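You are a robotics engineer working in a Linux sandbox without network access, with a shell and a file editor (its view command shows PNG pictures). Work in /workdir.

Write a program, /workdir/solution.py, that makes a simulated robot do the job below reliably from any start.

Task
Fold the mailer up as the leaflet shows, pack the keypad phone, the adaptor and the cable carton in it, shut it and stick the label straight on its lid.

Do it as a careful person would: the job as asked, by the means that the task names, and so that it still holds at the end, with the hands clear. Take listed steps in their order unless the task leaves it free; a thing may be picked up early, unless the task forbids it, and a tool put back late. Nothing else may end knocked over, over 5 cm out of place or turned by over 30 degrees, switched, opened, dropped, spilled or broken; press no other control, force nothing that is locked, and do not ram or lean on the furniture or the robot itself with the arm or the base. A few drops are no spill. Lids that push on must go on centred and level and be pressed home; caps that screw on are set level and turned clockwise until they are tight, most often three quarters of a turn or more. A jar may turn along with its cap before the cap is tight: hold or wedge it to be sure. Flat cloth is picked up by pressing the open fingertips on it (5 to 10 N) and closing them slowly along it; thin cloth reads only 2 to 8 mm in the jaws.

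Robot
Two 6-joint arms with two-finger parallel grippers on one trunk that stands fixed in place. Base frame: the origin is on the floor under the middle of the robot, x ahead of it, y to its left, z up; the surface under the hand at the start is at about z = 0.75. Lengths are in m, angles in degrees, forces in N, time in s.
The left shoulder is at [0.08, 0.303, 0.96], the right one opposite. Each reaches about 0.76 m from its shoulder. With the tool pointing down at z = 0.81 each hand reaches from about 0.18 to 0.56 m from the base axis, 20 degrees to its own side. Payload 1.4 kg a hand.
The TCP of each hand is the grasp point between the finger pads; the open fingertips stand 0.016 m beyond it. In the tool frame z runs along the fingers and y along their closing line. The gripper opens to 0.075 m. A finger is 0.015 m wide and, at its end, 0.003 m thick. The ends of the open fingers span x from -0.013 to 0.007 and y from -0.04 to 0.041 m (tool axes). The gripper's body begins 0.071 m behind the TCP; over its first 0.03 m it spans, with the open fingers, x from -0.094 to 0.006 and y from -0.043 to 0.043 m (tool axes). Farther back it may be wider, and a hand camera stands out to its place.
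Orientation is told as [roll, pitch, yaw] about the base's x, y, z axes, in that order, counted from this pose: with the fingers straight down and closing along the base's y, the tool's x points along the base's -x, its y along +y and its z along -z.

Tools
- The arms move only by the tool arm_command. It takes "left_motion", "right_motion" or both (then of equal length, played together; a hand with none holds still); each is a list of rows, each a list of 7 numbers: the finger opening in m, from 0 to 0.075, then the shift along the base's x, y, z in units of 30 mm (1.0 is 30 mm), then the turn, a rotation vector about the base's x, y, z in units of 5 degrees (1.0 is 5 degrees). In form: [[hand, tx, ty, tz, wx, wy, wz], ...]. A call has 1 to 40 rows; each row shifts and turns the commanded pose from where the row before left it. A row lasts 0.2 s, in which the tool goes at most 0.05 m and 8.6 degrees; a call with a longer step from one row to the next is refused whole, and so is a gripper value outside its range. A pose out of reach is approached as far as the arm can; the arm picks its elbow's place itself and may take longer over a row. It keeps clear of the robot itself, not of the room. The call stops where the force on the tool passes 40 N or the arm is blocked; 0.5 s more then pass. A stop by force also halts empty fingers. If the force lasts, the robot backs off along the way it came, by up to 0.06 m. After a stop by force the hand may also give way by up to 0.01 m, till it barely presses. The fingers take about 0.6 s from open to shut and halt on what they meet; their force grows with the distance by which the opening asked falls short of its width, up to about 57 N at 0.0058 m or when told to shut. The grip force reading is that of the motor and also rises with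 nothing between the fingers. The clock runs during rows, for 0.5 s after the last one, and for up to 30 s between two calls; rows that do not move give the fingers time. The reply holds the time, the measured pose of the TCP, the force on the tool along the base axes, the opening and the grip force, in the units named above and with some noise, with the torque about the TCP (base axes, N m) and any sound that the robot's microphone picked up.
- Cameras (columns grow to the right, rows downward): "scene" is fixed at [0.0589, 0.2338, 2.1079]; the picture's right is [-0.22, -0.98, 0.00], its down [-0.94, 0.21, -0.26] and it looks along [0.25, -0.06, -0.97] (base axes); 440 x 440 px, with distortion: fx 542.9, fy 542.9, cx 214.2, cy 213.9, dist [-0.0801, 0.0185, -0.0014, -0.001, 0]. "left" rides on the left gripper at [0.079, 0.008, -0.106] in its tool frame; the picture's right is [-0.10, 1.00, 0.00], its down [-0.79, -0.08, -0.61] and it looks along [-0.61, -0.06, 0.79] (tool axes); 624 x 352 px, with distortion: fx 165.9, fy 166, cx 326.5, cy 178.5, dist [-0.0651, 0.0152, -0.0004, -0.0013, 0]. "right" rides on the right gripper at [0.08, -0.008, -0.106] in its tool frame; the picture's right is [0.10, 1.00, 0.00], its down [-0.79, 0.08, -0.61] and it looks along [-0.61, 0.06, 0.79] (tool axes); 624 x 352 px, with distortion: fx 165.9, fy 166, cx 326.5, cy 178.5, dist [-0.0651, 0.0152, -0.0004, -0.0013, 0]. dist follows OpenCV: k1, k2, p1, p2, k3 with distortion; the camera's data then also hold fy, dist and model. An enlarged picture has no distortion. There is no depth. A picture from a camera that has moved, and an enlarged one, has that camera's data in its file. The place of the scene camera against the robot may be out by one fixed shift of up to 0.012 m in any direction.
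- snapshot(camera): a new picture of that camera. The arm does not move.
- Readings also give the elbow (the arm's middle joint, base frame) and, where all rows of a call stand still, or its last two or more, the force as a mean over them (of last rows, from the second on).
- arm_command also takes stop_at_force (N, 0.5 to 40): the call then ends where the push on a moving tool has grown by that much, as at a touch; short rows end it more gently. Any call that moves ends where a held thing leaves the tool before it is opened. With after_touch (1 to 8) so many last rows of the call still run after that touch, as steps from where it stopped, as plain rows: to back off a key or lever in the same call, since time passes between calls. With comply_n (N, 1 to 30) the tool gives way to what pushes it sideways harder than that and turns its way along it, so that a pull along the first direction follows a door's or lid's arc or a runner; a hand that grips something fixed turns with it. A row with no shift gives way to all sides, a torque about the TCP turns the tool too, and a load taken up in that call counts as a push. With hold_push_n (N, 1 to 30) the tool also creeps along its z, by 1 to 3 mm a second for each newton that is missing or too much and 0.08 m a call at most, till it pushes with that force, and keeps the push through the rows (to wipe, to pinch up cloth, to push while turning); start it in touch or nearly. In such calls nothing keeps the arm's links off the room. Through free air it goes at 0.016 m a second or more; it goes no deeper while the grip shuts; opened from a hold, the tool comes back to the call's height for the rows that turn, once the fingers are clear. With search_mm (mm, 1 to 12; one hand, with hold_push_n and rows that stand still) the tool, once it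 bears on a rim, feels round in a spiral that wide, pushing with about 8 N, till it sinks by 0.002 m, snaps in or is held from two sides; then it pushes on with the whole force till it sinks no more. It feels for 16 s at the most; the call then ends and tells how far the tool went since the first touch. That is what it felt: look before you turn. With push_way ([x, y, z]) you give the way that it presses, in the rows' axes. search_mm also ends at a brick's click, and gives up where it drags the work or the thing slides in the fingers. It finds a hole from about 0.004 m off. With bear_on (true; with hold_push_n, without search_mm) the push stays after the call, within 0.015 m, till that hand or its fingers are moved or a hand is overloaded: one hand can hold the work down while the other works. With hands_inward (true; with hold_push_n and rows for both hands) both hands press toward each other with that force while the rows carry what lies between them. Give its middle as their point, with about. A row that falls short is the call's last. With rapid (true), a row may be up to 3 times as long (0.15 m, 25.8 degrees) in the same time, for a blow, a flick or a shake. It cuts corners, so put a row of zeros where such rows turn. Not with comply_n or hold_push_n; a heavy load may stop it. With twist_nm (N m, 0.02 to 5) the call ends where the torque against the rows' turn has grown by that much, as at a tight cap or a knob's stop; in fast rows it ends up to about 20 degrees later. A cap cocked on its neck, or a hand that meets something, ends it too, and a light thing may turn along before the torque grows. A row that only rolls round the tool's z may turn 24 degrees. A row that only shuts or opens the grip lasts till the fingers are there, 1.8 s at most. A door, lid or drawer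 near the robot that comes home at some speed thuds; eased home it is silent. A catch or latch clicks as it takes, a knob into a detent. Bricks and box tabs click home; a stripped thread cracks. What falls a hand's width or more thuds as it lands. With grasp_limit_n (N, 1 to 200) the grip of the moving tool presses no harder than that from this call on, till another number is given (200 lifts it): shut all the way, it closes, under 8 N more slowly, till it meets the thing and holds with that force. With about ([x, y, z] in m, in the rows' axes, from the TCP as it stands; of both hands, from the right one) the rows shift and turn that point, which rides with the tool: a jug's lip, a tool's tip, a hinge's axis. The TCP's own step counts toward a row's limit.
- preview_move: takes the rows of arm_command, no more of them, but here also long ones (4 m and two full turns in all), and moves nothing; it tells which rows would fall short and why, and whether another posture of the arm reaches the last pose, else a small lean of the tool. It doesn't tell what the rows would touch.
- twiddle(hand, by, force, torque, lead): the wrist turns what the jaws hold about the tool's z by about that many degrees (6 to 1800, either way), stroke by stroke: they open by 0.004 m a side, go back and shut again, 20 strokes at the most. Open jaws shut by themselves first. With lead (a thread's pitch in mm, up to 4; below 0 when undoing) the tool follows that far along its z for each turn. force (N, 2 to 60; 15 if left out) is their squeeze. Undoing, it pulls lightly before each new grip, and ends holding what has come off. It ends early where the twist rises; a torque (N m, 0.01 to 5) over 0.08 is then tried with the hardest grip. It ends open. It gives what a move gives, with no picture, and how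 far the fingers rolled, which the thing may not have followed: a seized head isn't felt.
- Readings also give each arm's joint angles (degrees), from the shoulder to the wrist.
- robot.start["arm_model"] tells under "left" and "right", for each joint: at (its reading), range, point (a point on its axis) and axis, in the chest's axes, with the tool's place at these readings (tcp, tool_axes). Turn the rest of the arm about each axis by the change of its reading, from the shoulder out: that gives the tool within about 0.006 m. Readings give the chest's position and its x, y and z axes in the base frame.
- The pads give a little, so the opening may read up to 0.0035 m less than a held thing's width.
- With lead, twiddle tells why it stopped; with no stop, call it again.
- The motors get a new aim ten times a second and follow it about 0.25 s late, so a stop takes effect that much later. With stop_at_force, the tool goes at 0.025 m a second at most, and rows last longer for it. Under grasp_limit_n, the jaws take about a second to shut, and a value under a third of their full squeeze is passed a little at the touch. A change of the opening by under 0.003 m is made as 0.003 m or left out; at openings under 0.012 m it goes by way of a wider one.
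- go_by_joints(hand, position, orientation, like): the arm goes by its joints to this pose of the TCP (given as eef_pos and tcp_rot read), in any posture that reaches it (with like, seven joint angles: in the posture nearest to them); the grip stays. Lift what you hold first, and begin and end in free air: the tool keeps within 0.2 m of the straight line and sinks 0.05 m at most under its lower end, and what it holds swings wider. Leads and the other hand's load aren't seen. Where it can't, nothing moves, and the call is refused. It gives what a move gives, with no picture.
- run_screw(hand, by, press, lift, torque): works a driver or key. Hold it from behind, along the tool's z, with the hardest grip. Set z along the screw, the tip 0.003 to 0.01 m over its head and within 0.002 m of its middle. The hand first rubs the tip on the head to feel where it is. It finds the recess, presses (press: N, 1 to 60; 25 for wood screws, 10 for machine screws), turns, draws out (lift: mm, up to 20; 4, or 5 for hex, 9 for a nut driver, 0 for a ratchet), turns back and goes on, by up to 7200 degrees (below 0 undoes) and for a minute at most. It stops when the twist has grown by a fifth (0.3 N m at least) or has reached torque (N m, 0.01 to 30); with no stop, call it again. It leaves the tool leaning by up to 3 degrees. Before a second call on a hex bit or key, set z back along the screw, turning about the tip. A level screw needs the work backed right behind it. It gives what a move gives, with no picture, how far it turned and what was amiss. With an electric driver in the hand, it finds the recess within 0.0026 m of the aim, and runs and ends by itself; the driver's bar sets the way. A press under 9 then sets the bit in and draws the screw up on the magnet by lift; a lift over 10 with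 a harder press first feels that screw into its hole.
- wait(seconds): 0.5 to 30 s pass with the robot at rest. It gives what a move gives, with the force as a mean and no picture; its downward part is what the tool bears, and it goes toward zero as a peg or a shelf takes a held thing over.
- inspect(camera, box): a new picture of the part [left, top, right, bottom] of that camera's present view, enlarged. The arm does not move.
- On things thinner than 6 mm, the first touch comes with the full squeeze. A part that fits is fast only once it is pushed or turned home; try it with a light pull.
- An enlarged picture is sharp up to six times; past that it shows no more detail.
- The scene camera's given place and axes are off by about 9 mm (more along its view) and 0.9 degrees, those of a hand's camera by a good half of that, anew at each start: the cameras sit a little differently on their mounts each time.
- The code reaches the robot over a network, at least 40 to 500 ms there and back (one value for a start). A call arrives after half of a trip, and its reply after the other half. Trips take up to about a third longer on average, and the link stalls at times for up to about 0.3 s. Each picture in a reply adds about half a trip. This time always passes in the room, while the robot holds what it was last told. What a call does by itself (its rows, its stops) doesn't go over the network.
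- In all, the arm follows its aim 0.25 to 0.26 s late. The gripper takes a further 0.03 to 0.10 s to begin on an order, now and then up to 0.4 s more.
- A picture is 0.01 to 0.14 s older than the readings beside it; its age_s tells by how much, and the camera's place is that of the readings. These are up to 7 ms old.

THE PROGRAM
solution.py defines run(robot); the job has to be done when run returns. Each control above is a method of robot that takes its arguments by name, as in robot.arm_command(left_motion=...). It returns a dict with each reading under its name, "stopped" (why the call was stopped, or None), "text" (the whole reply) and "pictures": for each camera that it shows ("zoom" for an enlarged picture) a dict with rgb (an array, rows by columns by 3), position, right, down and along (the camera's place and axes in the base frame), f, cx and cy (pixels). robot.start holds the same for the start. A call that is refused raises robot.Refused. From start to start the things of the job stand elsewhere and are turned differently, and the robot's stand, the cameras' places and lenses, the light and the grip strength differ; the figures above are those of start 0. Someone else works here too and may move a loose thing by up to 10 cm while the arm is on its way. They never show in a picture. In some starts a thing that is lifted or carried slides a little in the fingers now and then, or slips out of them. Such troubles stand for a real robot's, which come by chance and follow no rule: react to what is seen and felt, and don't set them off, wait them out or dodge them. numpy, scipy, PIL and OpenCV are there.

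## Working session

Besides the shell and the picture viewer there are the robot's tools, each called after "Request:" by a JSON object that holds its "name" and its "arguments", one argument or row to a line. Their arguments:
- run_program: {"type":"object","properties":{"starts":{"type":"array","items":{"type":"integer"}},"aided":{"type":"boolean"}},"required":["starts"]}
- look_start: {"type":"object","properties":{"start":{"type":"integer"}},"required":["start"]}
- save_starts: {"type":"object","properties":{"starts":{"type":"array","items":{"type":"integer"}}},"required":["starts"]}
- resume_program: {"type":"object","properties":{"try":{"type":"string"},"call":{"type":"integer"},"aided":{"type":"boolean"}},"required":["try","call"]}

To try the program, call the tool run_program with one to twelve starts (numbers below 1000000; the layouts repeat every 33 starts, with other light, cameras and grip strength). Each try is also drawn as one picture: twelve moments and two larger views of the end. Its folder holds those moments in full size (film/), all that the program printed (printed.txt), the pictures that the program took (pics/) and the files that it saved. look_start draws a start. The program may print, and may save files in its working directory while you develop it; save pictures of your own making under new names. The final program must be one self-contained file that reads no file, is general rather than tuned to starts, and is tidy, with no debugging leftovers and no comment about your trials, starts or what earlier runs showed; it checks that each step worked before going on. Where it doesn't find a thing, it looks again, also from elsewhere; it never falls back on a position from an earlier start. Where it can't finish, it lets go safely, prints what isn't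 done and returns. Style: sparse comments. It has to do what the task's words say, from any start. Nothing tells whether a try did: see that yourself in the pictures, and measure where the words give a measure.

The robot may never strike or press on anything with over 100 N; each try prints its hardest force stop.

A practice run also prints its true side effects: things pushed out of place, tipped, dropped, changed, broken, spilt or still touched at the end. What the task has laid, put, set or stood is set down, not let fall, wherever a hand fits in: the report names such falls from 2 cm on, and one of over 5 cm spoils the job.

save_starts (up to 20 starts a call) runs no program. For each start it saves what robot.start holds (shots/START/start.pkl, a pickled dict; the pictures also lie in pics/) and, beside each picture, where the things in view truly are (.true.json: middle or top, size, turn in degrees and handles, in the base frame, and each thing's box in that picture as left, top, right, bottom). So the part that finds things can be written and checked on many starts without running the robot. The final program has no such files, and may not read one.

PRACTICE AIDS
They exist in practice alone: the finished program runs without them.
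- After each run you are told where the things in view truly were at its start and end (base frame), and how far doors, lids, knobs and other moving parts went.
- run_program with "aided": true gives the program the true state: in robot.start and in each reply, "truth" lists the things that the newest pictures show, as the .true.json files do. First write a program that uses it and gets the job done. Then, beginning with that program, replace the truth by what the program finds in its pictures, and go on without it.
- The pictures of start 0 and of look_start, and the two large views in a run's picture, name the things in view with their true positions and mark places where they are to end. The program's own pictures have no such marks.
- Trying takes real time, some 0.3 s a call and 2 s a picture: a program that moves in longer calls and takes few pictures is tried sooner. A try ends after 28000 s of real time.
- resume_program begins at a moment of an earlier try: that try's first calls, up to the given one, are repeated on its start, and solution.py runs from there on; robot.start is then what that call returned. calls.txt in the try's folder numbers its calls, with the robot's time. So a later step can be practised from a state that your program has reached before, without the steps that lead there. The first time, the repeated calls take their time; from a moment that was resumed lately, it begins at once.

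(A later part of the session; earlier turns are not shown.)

```bash
cd /workdir && cat src/b_see.py src/c_eyes.py
```

```text
class View:
    """A picture and the camera that took it; less the camera's tone, white has no hue and the bench no light."""

    WOOD = vec(-0.26, 0.54, 0)

    def __init__(self, picture, tone=(0, 0, 0)):
        self.rgb = np.asarray(picture["rgb"])
        self.o = vec(*picture["position"])
        axes = np.column_stack([picture[k] for k in ("right", "down", "along")])
        self.R = Rotation.from_matrix(axes).as_matrix()
        self.f = vec(picture["f"], picture.get("fy", picture["f"]))
        self.c = vec(picture["cx"], picture["cy"])
        self.dist = np.zeros(5) if picture.get("dist") is None else vec(*picture["dist"])
        self.size = vec(*self.rgb.shape[1::-1])
        self.log = np.log(cv2.GaussianBlur(self.rgb.astype(np.float32), (0, 0), 0.8) + 6)
        self.hue = cv2.GaussianBlur(self.log[..., [1, 0]] - self.log[..., [0, 2]], (0, 0), 1.0) - np.float32(tone[:2])
        self.log -= np.float32(tone[2])

    def tone(self):
        """The camera's tone, from the bench: the warmest of the common colours before the robot."""
        grid = np.dstack([*np.mgrid[0.3:0.7:0.005, -0.4:0.4:0.005], np.full((80, 160), BENCH)])
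        px = self.project(grid)
        use = self.shows(px) & ((grid - self.o) @ self.R[:, 2] > 0.05)
        colours = np.dstack([self.sample(self.hue, px), self.sample(self.log, px)[..., 1]])[use]
        colours = colours[(colours[:, 1] - colours[:, 0] > 0.35) & (colours[:, 2] > 3.5)]
        pale = colours[:, 0] - 0.4 * colours[:, 1]
        return np.median(colours[abs(pale - np.percentile(pale, 15)) < 0.05], 0) - self.WOOD

    def moved(self, x, pivot):
        view, turn = copy.copy(self), expm(x[3:])
        view.o, view.R = pivot + turn @ (self.o - pivot) + x[:3], turn @ self.R
        return view

    def project(self, P):
        Q = (P - self.o) @ self.R
        n = np.clip(Q[..., :2] / np.maximum(Q[..., 2:], 1e-3), -4, 4)
        x, y = n[..., 0], n[..., 1]
        k1, k2, p1, p2, _ = self.dist
        r = x * x + y * y
        s = 1 + k1 * r + k2 * r * r
        return np.stack([x * s + 2 * p1 * x * y + p2 * (r + 2 * x * x),
                         y * s + p1 * (r + 2 * y * y) + 2 * p2 * x * y], -1) * self.f + self.c

    def rays(self, px):
        n = ((np.asarray(px, float) - self.c) / self.f).reshape(-1, 1, 2)
        n = cv2.undistortPoints(n, np.eye(3), self.dist)[:, 0]
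        return np.c_[n, np.ones(len(n))] @ self.R.T

    def lift(self, px, z):
        d = self.rays(px)
        return self.o + d * (z - self.o[2]) / d[:, 2:]

    def shows(self, px, margin=0):
        return ((px > margin) & (px < self.size - 1 - margin)).all(-1)

    def sample(self, image, px):
        px = px.astype(np.float32)
        return cv2.remap(image, px[..., 0], px[..., 1], cv2.INTER_LINEAR, borderMode=cv2.BORDER_REPLICATE)


def mirrored(half):
    return half + [(u, -v) for u, v in half[::-1]]


def blank_panels():
    """Each panel's parent, the way it reaches out from its crease, and its outline in mm."""
    panels = {
        "floor": (None, (0, 0), mirrored([(-54, 95.7), (54, 95.7)])),
        "front": ("floor", (-1, 0), mirrored([(-106, 2), (-109, 8), (-116.2, 10.5), (-116.2, 92.2), (-54, 92.2)])),
        "back": ("floor", (1, 0), mirrored([(54, 92.2), (117, 92.2)])),
        "lid": ("back", (1, 0), mirrored([(117, 84.5), (221.5, 84.5)])),
        "tuck": ("lid", (1, 0), mirrored([(221.5, 80), (260, 80), (272, 74), (278, 57)])),
    }
    ear = [(56.5, 92.2), (56.5, 139), (60, 142), (99.5, 142), (113.5, 118), (115, 92.2)]
    sides = {
        "front ear": ("front", [(-u, v) for u, v in ear[::-1]]),
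        "back ear": ("back", ear),
        "outer": ("floor", [(-55.5, 95.7), (-55.5, 158.8), (55.5, 158.8), (55.5, 95.7)]),
        "top": ("outer", [(-52, 158.8), (-52, 165.6), (52, 165.6), (52, 158.8)]),
        "inner": ("top", [(-52, 165.6), (-48.5, 227.6), (48.5, 227.6), (52, 165.6)]),
        "wing": ("lid", [(120, 84.5), (126, 103), (137, 117), (151, 130), (164, 138.5), (196, 138.5), (215, 84.5)]),
    }
    for hand, s in SIDE.items():
        for name, (parent, outline) in sides.items():
            parent = f"{hand} {parent}" if parent in sides else parent
            panels[f"{hand} {name}"] = (parent, (0, s), [(u, s * v) for u, v in outline[::s]])
    return panels


class Mailer:
    """Where the mailer lies and how far each crease is folded."""

    PANELS = blank_panels()
    CARD = 0.003

    def __init__(self, frame, folds=None):
        self.frame = frame
        self.folds = dict.fromkeys(self.PANELS, 0.0) | (folds or {})

    def varied(self, x, names=()):
        f = self.frame
        folds = {n: self.folds[n] + np.degrees(a) for n, a in zip(names, x[3:])}
        return Mailer(Frame(f.o[0] + x[0], f.o[1] + x[1], f.yaw + np.degrees(x[2])), self.folds | folds)

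    @classmethod
    def outline(cls, name):
        flat = np.array(cls.PANELS[name][2]) / 1000
        return np.c_[flat, np.full(len(flat), cls.CARD / 2)]

    def placements(self):
        """For each panel, the turn and shift that take it from the flat blank to its place."""
        placed = {None: (self.frame.R, self.frame.o)}
        for name, (parent, way, _) in self.PANELS.items():
            R, t = placed[parent]
            if self.folds[name]:
                way = vec(*way, 0)
                crease = way * (self.outline(name) @ way).min() + (0, 0, self.CARD / 2)
                turn = expm(cross(way, (0, 0, 1)) * np.radians(self.folds[name]))
                R, t = R @ turn, t + R @ (crease - turn @ crease)
            placed[name] = R, t
        del placed[None]
        return placed

    def polygons(self):
        return {name: self.outline(name) @ R.T + t for name, (R, t) in self.placements().items()}

    def silhouette(self, view):
        mask = np.zeros(view.rgb.shape[:2], np.uint8)
        for corners in self.polygons().values():
            ring = np.concatenate([np.linspace(a, b, 4, False) for a, b in zip(corners, np.roll(corners, -1, 0))])
            cv2.fillPoly(mask, [np.round(view.project(ring) * 8).astype(np.int32)], 1, shift=3)
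        return mask


def rim_samples(spacing=0.005):
    """Points along the edges of all panels, each with its edge's direction and its panel's number."""
    rows = []
    for k, name in enumerate(Mailer.PANELS):
        corners = Mailer.outline(name)
        for a, b in zip(corners, np.roll(corners, -1, 0)):
            n = int(np.linalg.norm(b - a) / spacing)
            rows += [np.r_[a + (b - a) * (i + 0.5) / n, unit(b - a), k] for i in range(n) if n > 1]
    rows = np.array(rows)
    return rows[:, :3], rows[:, 3:6], rows[:, 6].astype(int)


RIM, RIM_WAY, RIM_PANEL = rim_samples()


def rim(mailer, eye):
    """The edge samples on the faces turned to the eye, their directions and the ways out of the card."""
    R, t = (np.array(a)[RIM_PANEL] for a in zip(*mailer.placements().values()))
    P, way, normal = np.einsum("nij,nj->ni", R, RIM) + t, np.einsum("nij,nj->ni", R, RIM_WAY), R[:, :, 2]
    facing = np.sign(((eye - P) * normal).sum(1))[:, None]
    return P + facing * normal * Mailer.CARD / 2, way, np.cross(normal, way)


def find_edges(view, mailer, reach):
    """Where, within reach pixels of the model's outline, the picture turns from card to bench."""
    P, way, out = rim(mailer, view.o)
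    px = view.project(P)
    along = view.project(P + 1e-3 * way) - px
    normal = along[:, ::-1] * (-1, 1) / (np.linalg.norm(along, axis=1)[:, None] + 1e-9)
    normal *= np.sign((normal * (view.project(P + 1e-3 * out) - px)).sum(1))[:, None]
    ray = P - view.o
    use = view.shows(px, 8) & (ray @ view.R[:, 2] > 0.4 * np.linalg.norm(ray, axis=1))
    beyond = px[:, None] + normal[:, None] * vec(2.5, 4, 6)[:, None]
    use &= ~view.sample(mailer.silhouette(view), beyond).any(1)
    s = np.arange(-reach - 4, reach + 4.1, 0.5)
    line = px[:, None] + normal[:, None] * s[:, None]
    hue, light = view.sample(view.hue, line), view.sample(view.log, line)[..., 1]

    def drop(a, k):
        return a[:, 8 - k:len(s) - 8 - k] - a[:, 8 + k:len(s) - 8 + k]

    score = drop(hue[..., 0], 6) + 0.3 * drop(light, 4) if reach > 5 else drop(light, 2)
    score *= (hue[:, :-16, 1] > 0.25) & (hue[:, 16:, 1] > 0.36) & (drop(hue[..., 0], 8) > 0.05)
    j, i = np.clip(score.argmax(1), 1, score.shape[1] - 2), np.arange(len(P))
    a, b, c = score[i, j - 1], score[i, j], score[i, j + 1]
    offset = s[8 + j] + 0.5 * np.clip(0.5 * (a - c) / np.minimum(a - 2 * b + c, -1e-6), -1, 1)
    found = use & (b > 0.1)
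    return found, (px + normal * offset[:, None])[found], normal[found], use.sum()


def fit_outline(vary, spread, reaches):
    """Fits the unknowns of vary(x) -> (views, mailer) to the outline seen in the pictures.

    Gives them, their covariance and the share of the outline that was found where it should be.
    """
    x = np.zeros(len(spread))
    for reach in reaches:
        views, mailer = vary(x)
        edges = [find_edges(view, mailer, reach) for view in views]

        def misses(x):
            views, mailer = vary(x)
            return np.concatenate([((view.project(rim(mailer, view.o)[0][found]) - px) * normal).sum(1)
                                   for view, (found, px, normal, _) in zip(views, edges)])

        miss, scale = misses(x), max(0.5, reach / 5)
        J = np.column_stack([(misses(x + d) - miss) / 1e-5 for d in 1e-5 * np.eye(len(x))])
        step = np.zeros(len(x))
        for _ in range(12):
            weight = 1 / (scale ** 2 + (miss + J @ step) ** 2)
            information = (J.T * weight) @ J / 4 + np.diag(spread ** -2.0)
            step = -np.linalg.solve(information, (J.T * weight) @ miss / 4 + x / spread ** 2)
        x = x + step
    share = (abs(miss + J @ step) < 1).sum() / max(1, sum(e[3] for e in edges))
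    return x, np.linalg.inv(information), share


def search_blank(view, near=None, cell=0.004):
    """Matches the flat blank, at every place and heading or near a frame, against the card's colour."""
    n = int(0.31 / cell)
    middle, span = (vec(0.45, 0), 0.28) if near is None else (near.o, 0.05)
    steps = cell * np.arange(-n - int(span / cell), n + int(span / cell) + 1)
    x, y = np.meshgrid(middle[0] + steps, middle[1] + steps, indexing="ij")
    P = np.dstack([x, y, np.full_like(x, BENCH)])
    px, ray = view.project(P), P - view.o
    hue = view.sample(view.hue, px)
    seen = view.shows(px) & (ray @ view.R[:, 2] > 0.4 * np.linalg.norm(ray, axis=2))
    card = (seen * np.interp(hue[..., 0] - 0.4 * hue[..., 1], (-0.45, -0.35, -0.27, -0.2), (-1, 1, 1, 0))).astype(np.float32)
    best = (-np.inf,)
    for yaw in range(-180, 180, 4) if near is None else near.yaw + np.arange(-8, 9, 2):
        shape = np.zeros((2 * n + 1, 2 * n + 1), np.uint8)
        for corners in Mailer(Frame(0, 0, yaw)).polygons().values():
            cv2.fillPoly(shape, [np.round((corners[:, 1::-1] / cell + n) * 8).astype(np.int32)], 1, shift=3)
        pattern = 2.0 * shape - cv2.dilate(shape, np.ones((11, 11), np.uint8))
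        score = cv2.matchTemplate(card, pattern.astype(np.float32), cv2.TM_CCORR) / abs(pattern).sum()
        i, j = np.unravel_index(score.argmax(), score.shape)
        best = max(best, (score[i, j], x[i + n, 0], y[0, j + n], yaw))
    return best[0], Mailer(Frame(*best[1:]))


def about(view_pivot, pivot, axes):
    """The shifts and turns about one pivot that unit moves along and about these axes make at another."""
    return np.block([[axes, np.cross(axes.T, view_pivot - pivot).T], [np.zeros((3, 3)), axes]])


class Eyes:
    """The three cameras, with what has been learnt of their errors and those of the arms."""

    SCENE_SPREAD = vec(0.008, 0.008, 0.012, 0.015, 0.015, 0.015)
    FINGER_TIPS = np.array([(0.006, -0.039, TIP), (0.006, 0.039, TIP)])

    def __init__(self, rig):
        self.rig = rig
        self.scene_error = np.zeros(6)
        self.scene = View(rig.robot.start["pictures"]["scene"])
        self.tones = {camera: View(picture).tone() for camera, picture in rig.robot.start["pictures"].items()}

    def take(self, camera, box=None):
        """A picture as the robot gives it, with the state of the arm that carries the camera."""
        if box is None:
            picture = self.rig.robot.snapshot(camera=camera)["pictures"][camera]
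        else:
            picture = self.rig.robot.inspect(camera=camera, box=[int(b) for b in box])["pictures"]["zoom"]
        view, arm = View(picture, self.tones[camera]), self.rig.arm.get(camera)
        return camera, view, arm and arm.reading, arm and arm.error_terms(arm.q)

    def placed(self, shot):
        camera, view, tool, terms = shot
        if camera == "scene":
            return view.moved(self.scene_error, view.o)
        errors = self.rig.arm[camera].errors
        mount = np.r_[tool.R @ errors[-6:-3], tool.R @ errors[-3:]]
        return view.moved(mount, view.o).moved(terms @ errors[:-6], tool.p)

    def look(self, camera, box=None):
        return self.placed(self.take(camera, box))

    def scene_box(self, centre, radius):
        view = self.scene.moved(self.scene_error, self.scene.o)
        half = min(radius * view.f[0] / ((centre - view.o) @ view.R[:, 2]), view.size.min() / 2 - 1)
        middle = np.clip(view.project(centre), half, view.size - 1 - half)
        return [*(middle - half), *(middle + half)]

    def overview(self, centre, radius):
        return self.look("scene", self.scene_box(centre, radius))

    def finger_tips(self, shots):
        """The pixels of the two open fingertips: the peaks of what stays dark in all these pictures."""
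        _, view, tool, _ = shots[0]
        light, found = np.max([shot[1].rgb[..., 0] for shot in shots], 0).astype(float), []
        expected = view.project(tool.p + self.FINGER_TIPS @ tool.R.T)
        mm = np.linalg.norm(expected[0] - expected[1]) / 78
        for x, y in expected:
            left, top = int(x - 14 * mm), int(y - 14 * mm)
            patch = cv2.GaussianBlur(light[top:int(y + 22 * mm), left:int(x + 14 * mm)], (0, 0), 0.8)
            dark = patch < 0.55 * np.median(patch[:int(6 * mm)])
            count, labels, stats, _ = cv2.connectedComponentsWithStats(dark.astype(np.uint8))
            if count < 2:
                return None
            ys, xs = np.nonzero(labels == 1 + stats[1:, cv2.CC_STAT_AREA].argmax())
            found.append((left + xs[ys < ys.min() + mm].mean(), top + ys.min() - 0.5))
        shift = np.array(found) - expected
        return np.array(found) if (abs(shift[0] - shift[1]) < (7 * mm, 2.5 * mm)).all() else None

    def calibrate(self, shots, tips, mailer):
        """Fits the errors of arms and cameras, and the blank's place, to pictures of the flat blank."""
        n = len(Arm.MEAN)
        part = {"left": slice(0, n), "right": slice(n, 2 * n), "scene": slice(2 * n, 2 * n + 6)}
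        spread = np.r_[Arm.SPREAD, Arm.SPREAD, self.SCENE_SPREAD, 0.1, 0.1, 0.5]
        mean = np.r_[Arm.MEAN, Arm.MEAN, np.zeros(9)]
        sightings = [self.first_sight(shot, mailer) for shot in shots]
        for _ in range(3):
            now = np.r_[self.rig.arm["left"].errors, self.rig.arm["right"].errors, self.scene_error, 0, 0, 0]
            blocks = []
            for shot, (seen, pivot, covariance) in ((a, b) for a, b in zip(shots, sightings) if b):
                camera, view, tool, terms = shot
                placed, frame, A = self.placed(shot), mailer.frame, np.zeros((6, len(now)))
                turn = frame.R @ seen.R @ placed.R.T
                y = np.r_[frame.out(seen.o) - pivot - turn @ (placed.o - pivot), logm(turn)]
                A[:, -3:] = -about(pivot, frame.o, np.eye(3))[:, [0, 1, 5]]
                if camera == "scene":
                    A[:, part[camera]] = about(pivot, placed.o, np.eye(3))
                else:
                    A[:, part[camera]] = np.c_[terms, about(pivot, placed.o, tool.R)]
                root = np.linalg.inv(np.linalg.cholesky(covariance + np.diag([0.0008] * 3 + [0.003] * 3) ** 2))
                blocks.append((root @ A, root @ y))
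            for shot, px in tips:
                camera, view, tool, _ = shot
                errors, A = self.rig.arm[camera].errors[-6:], np.zeros((4, len(now)))

                def shown(e):
                    mounted = view.moved(np.r_[tool.R @ e[:3], tool.R @ e[3:]], view.o)
                    return mounted.project(tool.p + self.FINGER_TIPS @ tool.R.T).ravel() / (0.003 * view.f[0])

                A[:, part[camera].stop - 6:part[camera].stop] = np.transpose(
                    [(shown(errors + d) - shown(errors)) / 1e-5 for d in 1e-5 * np.eye(6)])
                blocks.append((A, px.ravel() / (0.003 * view.f[0]) - shown(errors)))
            weights = np.ones(len(blocks))
            for _ in range(4):
                step = np.linalg.lstsq(np.vstack([np.diag(1 / spread)] + [w * A for w, (A, _) in zip(weights, blocks)]),
                                       np.concatenate([(mean - now) / spread] + [w * y for w, (_, y) in zip(weights, blocks)]),
                                       rcond=None)[0]
                misfit = np.array([np.mean((A @ step - y) ** 2) for A, y in blocks])
                weights = 1 / np.sqrt(1 + misfit / 4)
            for hand in HANDS:
                self.rig.arm[hand].errors = (now + step)[part[hand]]
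            self.scene_error = (now + step)[part["scene"]]
            mailer = mailer.varied(step[-3:])
        return mailer, misfit

    def first_sight(self, shot, mailer):
        """The camera's pose in the blank's frame, as this picture alone gives it."""
        camera, _, tool, _ = shot
        view = self.placed(shot)
        pivot = mailer.frame.o if camera == "scene" else tool.p
        score, near = search_blank(view, mailer.frame)
        x, covariance, share = fit_outline(lambda x: ([view.moved(x, pivot)], near),
                                           vec(0.02, 0.02, 0.02, 0.1, 0.1, 0.1), (16, 12, 8, 5, 3, 3))
        if share < 0.3:
            return None
        seen = view.moved(x, pivot)
        seen.o, seen.R = near.frame.into(seen.o), near.frame.R.T @ seen.R
        return seen, pivot, covariance
```

```bash
cd /workdir && cat src/c_map.py src/c_room.py
```

```text
def corners_of(u0, u1, v0, v1, z=0.0):
    return np.array([(u0, v0, z), (u1, v0, z), (u1, v1, z), (u0, v1, z)])


def oblong(length, width, grow=0.0):
    return -length / 2 - grow, length / 2 + grow, -width / 2 - grow, width / 2 + grow


def ramp(a, low, high):
    return np.clip((a - low) / (high - low), 0, 1).astype(np.float32)


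class Map:
    """A picture laid out flat at some height over the bench, with its colours sorted."""

    def __init__(self, view, centre, radius, cell, z=0.0):
        steps = cell * np.arange(-int(radius / cell), int(radius / cell) + 1)
        self.x, self.y = np.meshgrid(centre[0] + steps, centre[1] + steps, indexing="ij")
        px = view.project(np.dstack([self.x, self.y, np.full_like(self.x, BENCH + z)]))
        hue = view.sample(view.hue, px)
        self.cell, self.seen = cell, view.shows(px)
        self.light = view.sample(view.log, px)[..., 1]
        self.warm = ramp(hue[..., 1] - hue[..., 0], 0.26, 0.44) * self.seen
        self.green = ramp(hue[..., 0], 0.05, 0.13) * ramp(hue.sum(2), -0.12, -0.02) * self.seen
        self.red = cv2.blur(hue[..., 0] + 0.48 * hue[..., 1], (3, 3)) < -0.035
        self.wood = (hue[..., 1] - hue[..., 0] > 0.56) & self.seen
        self.plain = (1 - self.warm) * (1 - self.green) * self.seen
        self.white = self.plain * ramp(self.light, -0.05, 0.15)
        self.dark = self.plain * ramp(self.light, -0.15, -0.4)

    def cells(self, P):
        return (np.asarray(P)[..., :2] - (self.x[0, 0], self.y[0, 0])) / self.cell

    def painted(self, *polygons):
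        mask = np.zeros(self.x.shape, np.uint8)
        for corners in polygons:
            cv2.fillPoly(mask, [np.round(self.cells(corners)[:, ::-1] * 8).astype(np.int32)], 1, shift=3)
        return mask > 0

    def mean(self, layer, frame, box):
        return layer[self.painted(frame.out(corners_of(*box)))].mean()

    def match(self, parts, yaws):
        """The frame in which these (layer, box, box to leave out) fit best, and their mean fit."""
        n = int(max(np.hypot(*corners_of(*box)[:, :2].T).max() for _, box, _ in parts) / self.cell) + 1
        grid, best = self.cell * np.moveaxis(np.mgrid[-n:n + 1, -n:n + 1], 0, 2), (-1.0,)
        for yaw in yaws:
            u, v = np.moveaxis(grid @ rz(yaw)[:2, :2], 2, 0)

            def inside(u0, u1, v0, v1):
                return ramp(np.min([u - u0, u1 - u, v - v0, v1 - v], 0), -self.cell / 2, self.cell / 2)

            score = 0
            for layer, box, hole in parts:
                kernel = inside(*box) - (inside(*hole) if hole else 0)
                score += cv2.filter2D(layer.astype(np.float32), -1, kernel / kernel.sum(), borderType=cv2.BORDER_CONSTANT)
            peak = np.unravel_index(score.argmax(), score.shape)
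            best = max(best, (score[peak] / len(parts), self.x[peak], self.y[peak], yaw))
        return best[0], Frame(*best[1:])


class Thing:
    """One of the things to pack: its body's size, its colour, and how far pins stand out at one end."""

    def __init__(self, name, length, width, height, colour, pins=0.0):
        self.name, self.length, self.width, self.height, self.colour, self.pins = name, length, width, height, colour, pins
        self.frame = None

    def box(self, grow=0.0):
        u0, u1, v0, v1 = oblong(self.length, self.width, grow)
        return u0, u1 + self.pins, v0, v1

    def fingers(self):
        return oblong(0.04, self.width + 0.044)

    def match(self, top, yaws):
        body = oblong(self.length, self.width)
        return top.match([(getattr(top, self.colour), body, None), (top.warm, oblong(self.length, self.width, 0.014), body)], yaws)

    def search(self, view, centre, radius):
        return self.match(Map(view, centre, radius, 0.004, self.height / 2), range(-90, 90, 10))

    def refine(self, view, rough):
        top = Map(view, rough.o, 0.09, 0.0015, self.height / 2)
        score, frame = self.match(top, rough.yaw + np.arange(-12, 13, 2))
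        ends = [Frame(*frame.o[:2], frame.yaw + turn) for turn in (0, 180)]
        beyond = (self.length / 2 + 0.008, self.length / 2 + 0.018, -0.013, 0.013)
        return score, min(ends, key=lambda f: top.mean(top.warm, f, beyond))


def things_to_pack():
    return [Thing("keypad phone", 0.108, 0.047, 0.017, "plain"), Thing("adaptor", 0.052, 0.038, 0.023, "white", 0.02),
            Thing("cable carton", 0.064, 0.042, 0.018, "green")]


LABEL = (0.064, 0.09)
FEEDER_HEIGHT = 0.075
FEEDER = (-0.032, 0.112, -0.061, 0.061)


def search_label(view, centre, radius):
    """The white label with its dark feeder behind it."""
    top, sheet = Map(view, centre, radius, 0.004, FEEDER_HEIGHT), oblong(*LABEL)
    paper = cv2.morphologyEx(top.white, cv2.MORPH_CLOSE, np.ones((3, 3), np.uint8))
    return top.match([(paper, sheet, None), (top.dark, (0.036, 0.1, -0.055, 0.055), None),
                      (1 - paper, oblong(*LABEL, 0.012), sheet)], range(-90, 91, 6))


def fit_label(view, frame, z, spread, reaches):
    """Fits the label's edges; gives its frame, its height, and the share of its edges that was found."""
    corners = corners_of(*oblong(*LABEL))
    s = np.linspace(0.06, 0.94, 16)[:, None]
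    edge = np.concatenate([a + s * (b - a) for a, b in zip(corners, np.roll(corners, -1, 0))])
    way = np.repeat(np.roll(corners, -1, 0) - corners, len(s), 0) / 100
    whiteness = view.log[..., 2]

    def shown(x, P=edge):
        return view.project(frame.out(P @ expm(x[3:]).T + x[:3] + (0, 0, z)))

    x = np.zeros(6)
    for reach in reaches:
        px = shown(x)
        normal = (shown(x, edge + way) - px)[:, ::-1] * (-1, 1)
        normal *= np.sign(((px - px.mean(0)) * normal).sum(1))[:, None] / np.linalg.norm(normal, axis=1)[:, None]
        steps = np.arange(-reach - 2, reach + 2.1, 0.5)
        line = np.exp(view.sample(whiteness, px[:, None] + normal[:, None] * steps[:, None]))
        paper = np.percentile(line[:, :len(steps) // 2], 85)
        drop = (np.minimum(line[:, :-8], paper) - line[:, 8:]) / paper
        strong = (drop > 0.6 * drop.max(1, keepdims=True)) & (drop > 0.15)
        last = drop.shape[1] - 1 - strong[:, ::-1].argmax(1)
        near = strong & (np.arange(drop.shape[1]) > last[:, None] - 10)
        found = near.any(1)
        offset = (near * drop) @ steps[4:-4] / np.maximum((near * drop).sum(1), 1e-6)
        seen = px + normal * offset[:, None]

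        def misses(x):
            return np.r_[((shown(x) - seen) * normal).sum(1) * found, 2 * x / spread]

        x = least_squares(misses, x, x_scale=spread, loss="cauchy", f_scale=max(1.0, reach / 6)).x
    share = (found & (abs(misses(x)[:-6]) < 1.5)).mean()
    return Frame(*frame.out(x[:3])[:2], frame.yaw + np.degrees(x[5])), z + x[2], share


BLANK = ((-0.117, 0.117, -0.142, 0.142), (-0.056, 0.056, -0.231, 0.231), (0.117, 0.278, -0.08, 0.08),
         (0.125, 0.21, -0.139, 0.139))
MIDDLE = vec(0.05, 0, 0)


def outline_points(boxes, spacing=0.012):
    rings = [corners_of(*box)[:, :2] for box in boxes]
    return np.concatenate([np.linspace(a, b, int(np.linalg.norm(b - a) / spacing) + 1, False)
                           for ring in rings for a, b in zip(ring, np.roll(ring, -1, 0))])


def hand_cloud(w):
    """Points on the fingers, the gripper and its camera, in the tool frame."""
    rings = [(corners_of(x, 0.006, *sorted((s * w / 2, s * (w / 2 + t)))), z) for s in (1, -1)
             for z, x, t in ((TIP, -0.005, 0.003), (0.004, -0.016, 0.006), (-0.009, -0.028, 0.009), (-0.034, -0.055, 0.017))]
    rings += [(corners_of(-0.094, 0.006, -0.045, 0.045), z) for z in (-0.06, -0.083)]
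    rings += [(corners_of(-0.075, 0.1, -0.025, 0.025), z) for z in (-0.1, -0.135)]
    rings += [(corners_of(-0.08, 0, -0.045, 0.045), z) for z in (-0.17, -0.21)]
    return np.concatenate([np.linspace(a, b, int(np.linalg.norm(b - a) / 0.015) + 1, False) + (0, 0, z)
                           for ring, z in rings for a, b in zip(ring, np.roll(ring, -1, 0))])


class Stage:
    """A part of the work: where the arms can do it, and the room that it takes on the bench and above.

    Each row of reach holds a heading and the least and most x and y; front must stay on the bench.
    """

    def __init__(self, reach, best, low, tall, front):
        self.low, self.tall, self.front = low, tall, front
        reach, frames = np.array(reach, float), []
        for yaw in np.arange(reach[0, 0], reach[-1, 0] + 1, 5):
            x0, x1, y0, y1 = (np.interp(yaw, reach[:, 0], column) for column in reach.T[1:])
            frames += [(x, y, yaw) for x in np.arange(np.ceil(x0 * 200), x1 * 200 + 0.1) / 200
                       for y in np.arange(np.ceil(y0 * 100), y1 * 100 + 0.1) / 100]
        self.frames = np.array(frames)
        self.unease = (((self.frames - best) / (0.06, 0.12, 30)) ** 2).sum(1)


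STAGES = {
    "flat": Stage(((0, 0.385, 0.415, -0.01, 0.05), (10, 0.375, 0.43, -0.03, 0.09), (20, 0.355, 0.41, -0.01, 0.09)), (0.405, 0.02, 3),
                  BLANK + ((-0.165, -0.11, -0.08, 0.1), (0.15, 0.2, 0.1, 0.165), (0.06, 0.115, 0.2, 0.235)),
                  ((-0.03, 0.09, -0.255, -0.2), (0, 0.25, 0.14, 0.295)), (-0.062, 0.09)),
    "ears": Stage(((0, 0.385, 0.43, -0.04, 0.05), (10, 0.4, 0.44, -0.04, 0.11)), (0.41, 0.02, 3),
                  (BLANK[1], (-0.125, 0.095, -0.15, 0.175)),
                  ((-0.14, 0.05, -0.295, 0.295), (0.05, 0.085, -0.23, 0.23), (0.085, 0.185, 0.1, 0.29)), (-0.056, 0.05)),
    "left": Stage(((-5, 0.38, 0.44, -0.09, 0.1), (0, 0.37, 0.44, -0.09, 0.12), (10, 0.38, 0.44, -0.09, 0.12)), (0.41, 0.02, 0),
                  (BLANK[1], (-0.06, 0.06, 0.2, 0.255), (-0.135, -0.1, 0.295, 0.325)), ((-0.16, 0.055, 0.2, 0.365),), (-0.056, 0.05)),
    "right": Stage(((0, 0.385, 0.44, -0.06, 0.18), (10, 0.39, 0.44, -0.06, 0.18)), (0.41, 0.02, 0),
                   ((-0.06, 0.06, -0.255, 0.13),), ((-0.16, 0.055, -0.375, -0.2),), (-0.056, 0.05)),
    "pack": Stage(((0, 0.385, 0.43, -0.05, 0.1), (10, 0.385, 0.43, -0.05, 0.1)), (0.41, -0.02, 3),
                  ((-0.06, 0.06, -0.1, 0.13),), ((0.04, 0.08, -0.14, 0.14), (-0.06, 0.06, -0.14, 0.2)), (-0.056, 0.05)),
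    "shut": Stage(((5, 0.37, 0.415, 0.06, 0.12), (10, 0.37, 0.415, 0.06, 0.12)), (0.39, 0.075, 7),
                  ((-0.06, 0.06, -0.1, 0.1),), ((-0.11, 0, -0.25, 0.25),), (-0.056, 0.05)),
}


class Room:
    """The distances from what stands on the bench, and the plans that keep the work clear of it."""

    def __init__(self, view, mailer, things, label):
        top = self.top = Map(view, (0.5, 0.04), 0.6, 0.005)
        blank = top.painted(*mailer.polygons().values())
        across = ~blank & (abs(top.y - 0.05) < 0.35)
        share = (top.wood & across).sum(1) / across.sum(1)
        self.edge = top.x[(share < 0.35) & (top.x[:, 0] < 0.4), 0].max() + 0.003
        known = top.painted(*(t.frame.out(corners_of(*t.box(0.015))) for t in things))
        known |= cv2.dilate(blank.astype(np.uint8), np.ones((5, 5), np.uint8)) > 0
        clutter = (~top.wood & ~known & (top.x > self.edge + 0.012)).astype(np.uint8)
        _, labels, stats, _ = cv2.connectedComponentsWithStats(clutter)
        clutter &= stats[labels, cv2.CC_STAT_AREA] > 12
        feeder = top.painted(label.out(corners_of(*FEEDER)))
        self.tall = self.distances((cv2.morphologyEx(clutter, cv2.MORPH_OPEN, np.ones((6, 6), np.uint8)) > 0) | feeder)
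        plinths = top.red & (self.tall < 0.035) & (self.distances(feeder) > 0.05) & ~known
        self.low = self.distances((clutter > 0) | feeder | plinths)

    def distances(self, mask):
        mask[0, 0] = True
        return ((distance_transform_edt(~mask) - distance_transform_edt(mask)) * self.top.cell).astype(np.float32)

    def around(self, *things):
        return self.distances(self.top.painted(*(t.frame.out(corners_of(*t.box())) for t in things)))

    def read(self, field, P):
        i, j = np.moveaxis(self.top.cells(P).astype(np.float32), 2, 0)
        return cv2.remap(field, j, i, cv2.INTER_LINEAR, borderMode=cv2.BORDER_REPLICATE)

    def clearance(self, P):
        return min(np.maximum(self.read(field, P[None]), P[:, 2] - BENCH - height).min()
                   for field, height in ((self.low, 0.016), (self.tall, 0.2)))

    @staticmethod
    def spread(frames, points):
        c, s = cos(frames[:, 2:]), sin(frames[:, 2:])
        u, v = np.atleast_2d(points).T
        return np.dstack([frames[:, :1] + c * u - s * v, frames[:, 1:2] + s * u + c * v])

    def gap(self, field, frames, boxes):
        """For each frame, how near these boxes come to what the field measures."""
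        return self.read(field, self.spread(frames, outline_points(boxes))).min(1)

    def crowding(self, field, frames, boxes, margin=0.022):
        return (np.maximum(margin - self.gap(field, frames, boxes), 0) / 0.012) ** 2

    def covering(self, field, frames, boxes, thing):
        inside = np.zeros(len(frames), bool)
        d = thing.frame.o[:2] - frames[:, :2]
        c, s = cos(frames[:, 2]), sin(frames[:, 2])
        u, v = c * d[:, 0] + s * d[:, 1], c * d[:, 1] - s * d[:, 0]
        for u0, u1, v0, v1 in boxes:
            inside |= (u0 < u) & (u < u1) & (v0 < v) & (v < v1)
        return inside | (self.gap(field, frames, boxes) < 0.014)

    def plan(self, start, things):
        """A frame for each stage, a way for the blank to the first, and the things that must give way."""
        fields, own, hits = [self.around(t) for t in things], [], []
        for stage in STAGES.values():
            over = self.edge - self.spread(stage.frames, stage.front)[:, 0, 0]
            own.append(stage.unease + (np.maximum(over, 0) / 0.008) ** 2 + self.crowding(self.low, stage.frames, stage.low)
                       + self.crowding(self.tall, stage.frames, stage.tall))
            hits.append(np.array([self.covering(f, stage.frames, stage.low, t) for f, t in zip(fields, things)]))
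        hits[-1][:] = False
        lattice = Lattice(self, start, fields, things)
        best = (np.inf,)
        for stay in map(np.array, itertools.product((1, 0), repeat=len(things))):
            costs = [c + 30 * stay @ h for c, h in zip(own, hits)]
            for k, stage in reversed(list(enumerate(STAGES.values()))[:-1]):
                costs[k] = costs[k] + (self.carrying(stage.frames, list(STAGES.values())[k + 1].frames) + costs[k + 1]).min(1)
            frames, cost = [], costs[0].min() + 2.5 * (1 - stay).sum()
            for stage, c in zip(STAGES.values(), costs):
                frames.append(stage.frames[(c + (self.carrying(frames[-1][None], stage.frames)[0] if frames else 0)).argmin()])
            effort, way = lattice.way(frames[0], stay)
            if cost + effort < best[0]:
                best = cost + effort, dict(zip(STAGES, frames)), way, [t for t, s in zip(things, stay) if not s]
        return best

    def way(self, start, goal, things):
        return Lattice(self, start, [self.around(t) for t in things], things).way(goal, np.ones(len(things)))[1]

    def needed(self, frames, way):
        """The distance from the part of the bench that this plan needs."""
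        rings = [Frame(*f).out(corners_of(*box)) for f in way for box in BLANK]
        rings += [Frame(*f).out(corners_of(*box)) for name, f in frames.items() if name != "shut" for box in STAGES[name].low]
        return self.distances(self.top.painted(*rings))

    def spots(self, thing, needed, others):
        """Places for a thing, the best first: clear of the work, with room for the fingers."""
        frames = np.moveaxis(np.mgrid[0.22:0.68:0.01, 0.04:0.5:0.01, -90:90:15], 0, 3).reshape(-1, 3)
        frames = frames[self.gap(np.minimum(needed, self.low), frames, [(0, 0.002, 0, 0.002)]) > 0.02]
        body, fingers = [oblong(thing.length + 2 * thing.pins, thing.width)], [thing.fingers()]
        near = np.minimum(self.around(*others), self.low)
        over = self.edge + 0.015 - self.spread(frames, outline_points(body))[..., 0].min(1)
        cost = (self.crowding(needed, frames, body, 0.025) + 8 * self.crowding(near, frames, body + fingers, 0.016)
                + self.crowding(self.tall, frames, [(-0.13, 0.06, -0.06, 0.06)], 0.01) + (np.maximum(over, 0) / 0.01) ** 2
                + (((frames - (0.45, 0.3, -10)) / (0.3, 0.4, 150)) ** 2).sum(1))
        for other in others:
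            cost += self.crowding(self.distances(self.top.painted(other.frame.out(corners_of(*other.fingers())))), frames, body, 0.012)
        return [(cost[k], Frame(*frames[k])) for k in cost.argsort()[:400]]

    @staticmethod
    def carrying(a, b):
        far = np.linalg.norm((a[:, None] - b) / (0.2, 0.3, 40), axis=2)
        return far + 0.3 * (far > 1e-6)


class Lattice:
    """The places and headings through which the flat blank can be slid."""

    STEP = vec(0.01, 0.015, 7.5)

    def __init__(self, room, start, fields, things):
        self.origin = vec(*start.out(MIDDLE)[:2], start.yaw)
        low = np.minimum(np.ceil(((max(0.33, room.edge + 0.07), -0.15) - self.origin[:2]) / self.STEP[:2]), 0)
        high = np.maximum(np.floor(((0.54, 0.18) - self.origin[:2]) / self.STEP[:2]), 0)
        cells = np.moveaxis(np.mgrid[low[0]:high[0] + 1, low[1]:high[1] + 1, -28:29], 0, 3).reshape(-1, 3)
        self.middles = self.origin + cells * self.STEP
        self.frames = np.c_[room.spread(self.middles, -MIDDLE[:2])[:, 0], self.middles[:, 2]]
        self.crowding = np.concatenate([room.crowding(room.low, f, BLANK, 0.018) for f in np.array_split(self.frames, 4)])
        self.hits = np.array([np.concatenate([room.covering(field, f, BLANK, t) for f in np.array_split(self.frames, 4)])
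                              for field, t in zip(fields, things)])
        self.first = abs(cells).sum(1).argmin()
        self.hits &= abs(cells).max(1) > 1
        self.pairs = cKDTree(cells).query_pairs(1.8, output_type="ndarray").T
        self.lengths = np.linalg.norm((cells[self.pairs[0]] - cells[self.pairs[1]]) * self.STEP * (1, 1, 0.002), axis=1)

    def way(self, goal, stay):
        toll = 1 + 3 * self.crowding + 300 * stay @ self.hits
        graph = csr_matrix((self.lengths * toll[self.pairs].mean(0), self.pairs), (len(toll),) * 2)
        effort, before = dijkstra(graph, False, self.first, True)
        off = self.frames - goal
        off[:, 2] = wrap(off[:, 2])
        node = (effort + 1000 * np.linalg.norm(off * (1, 1, 0.002), axis=1)).argmin()
        way, total = [self.frames[node] - off[node]], effort[node]
        while before[node] >= 0:
            node = before[node]
            way.append(self.frames[node])
        return 4 * total, np.array(way[::-1])
```

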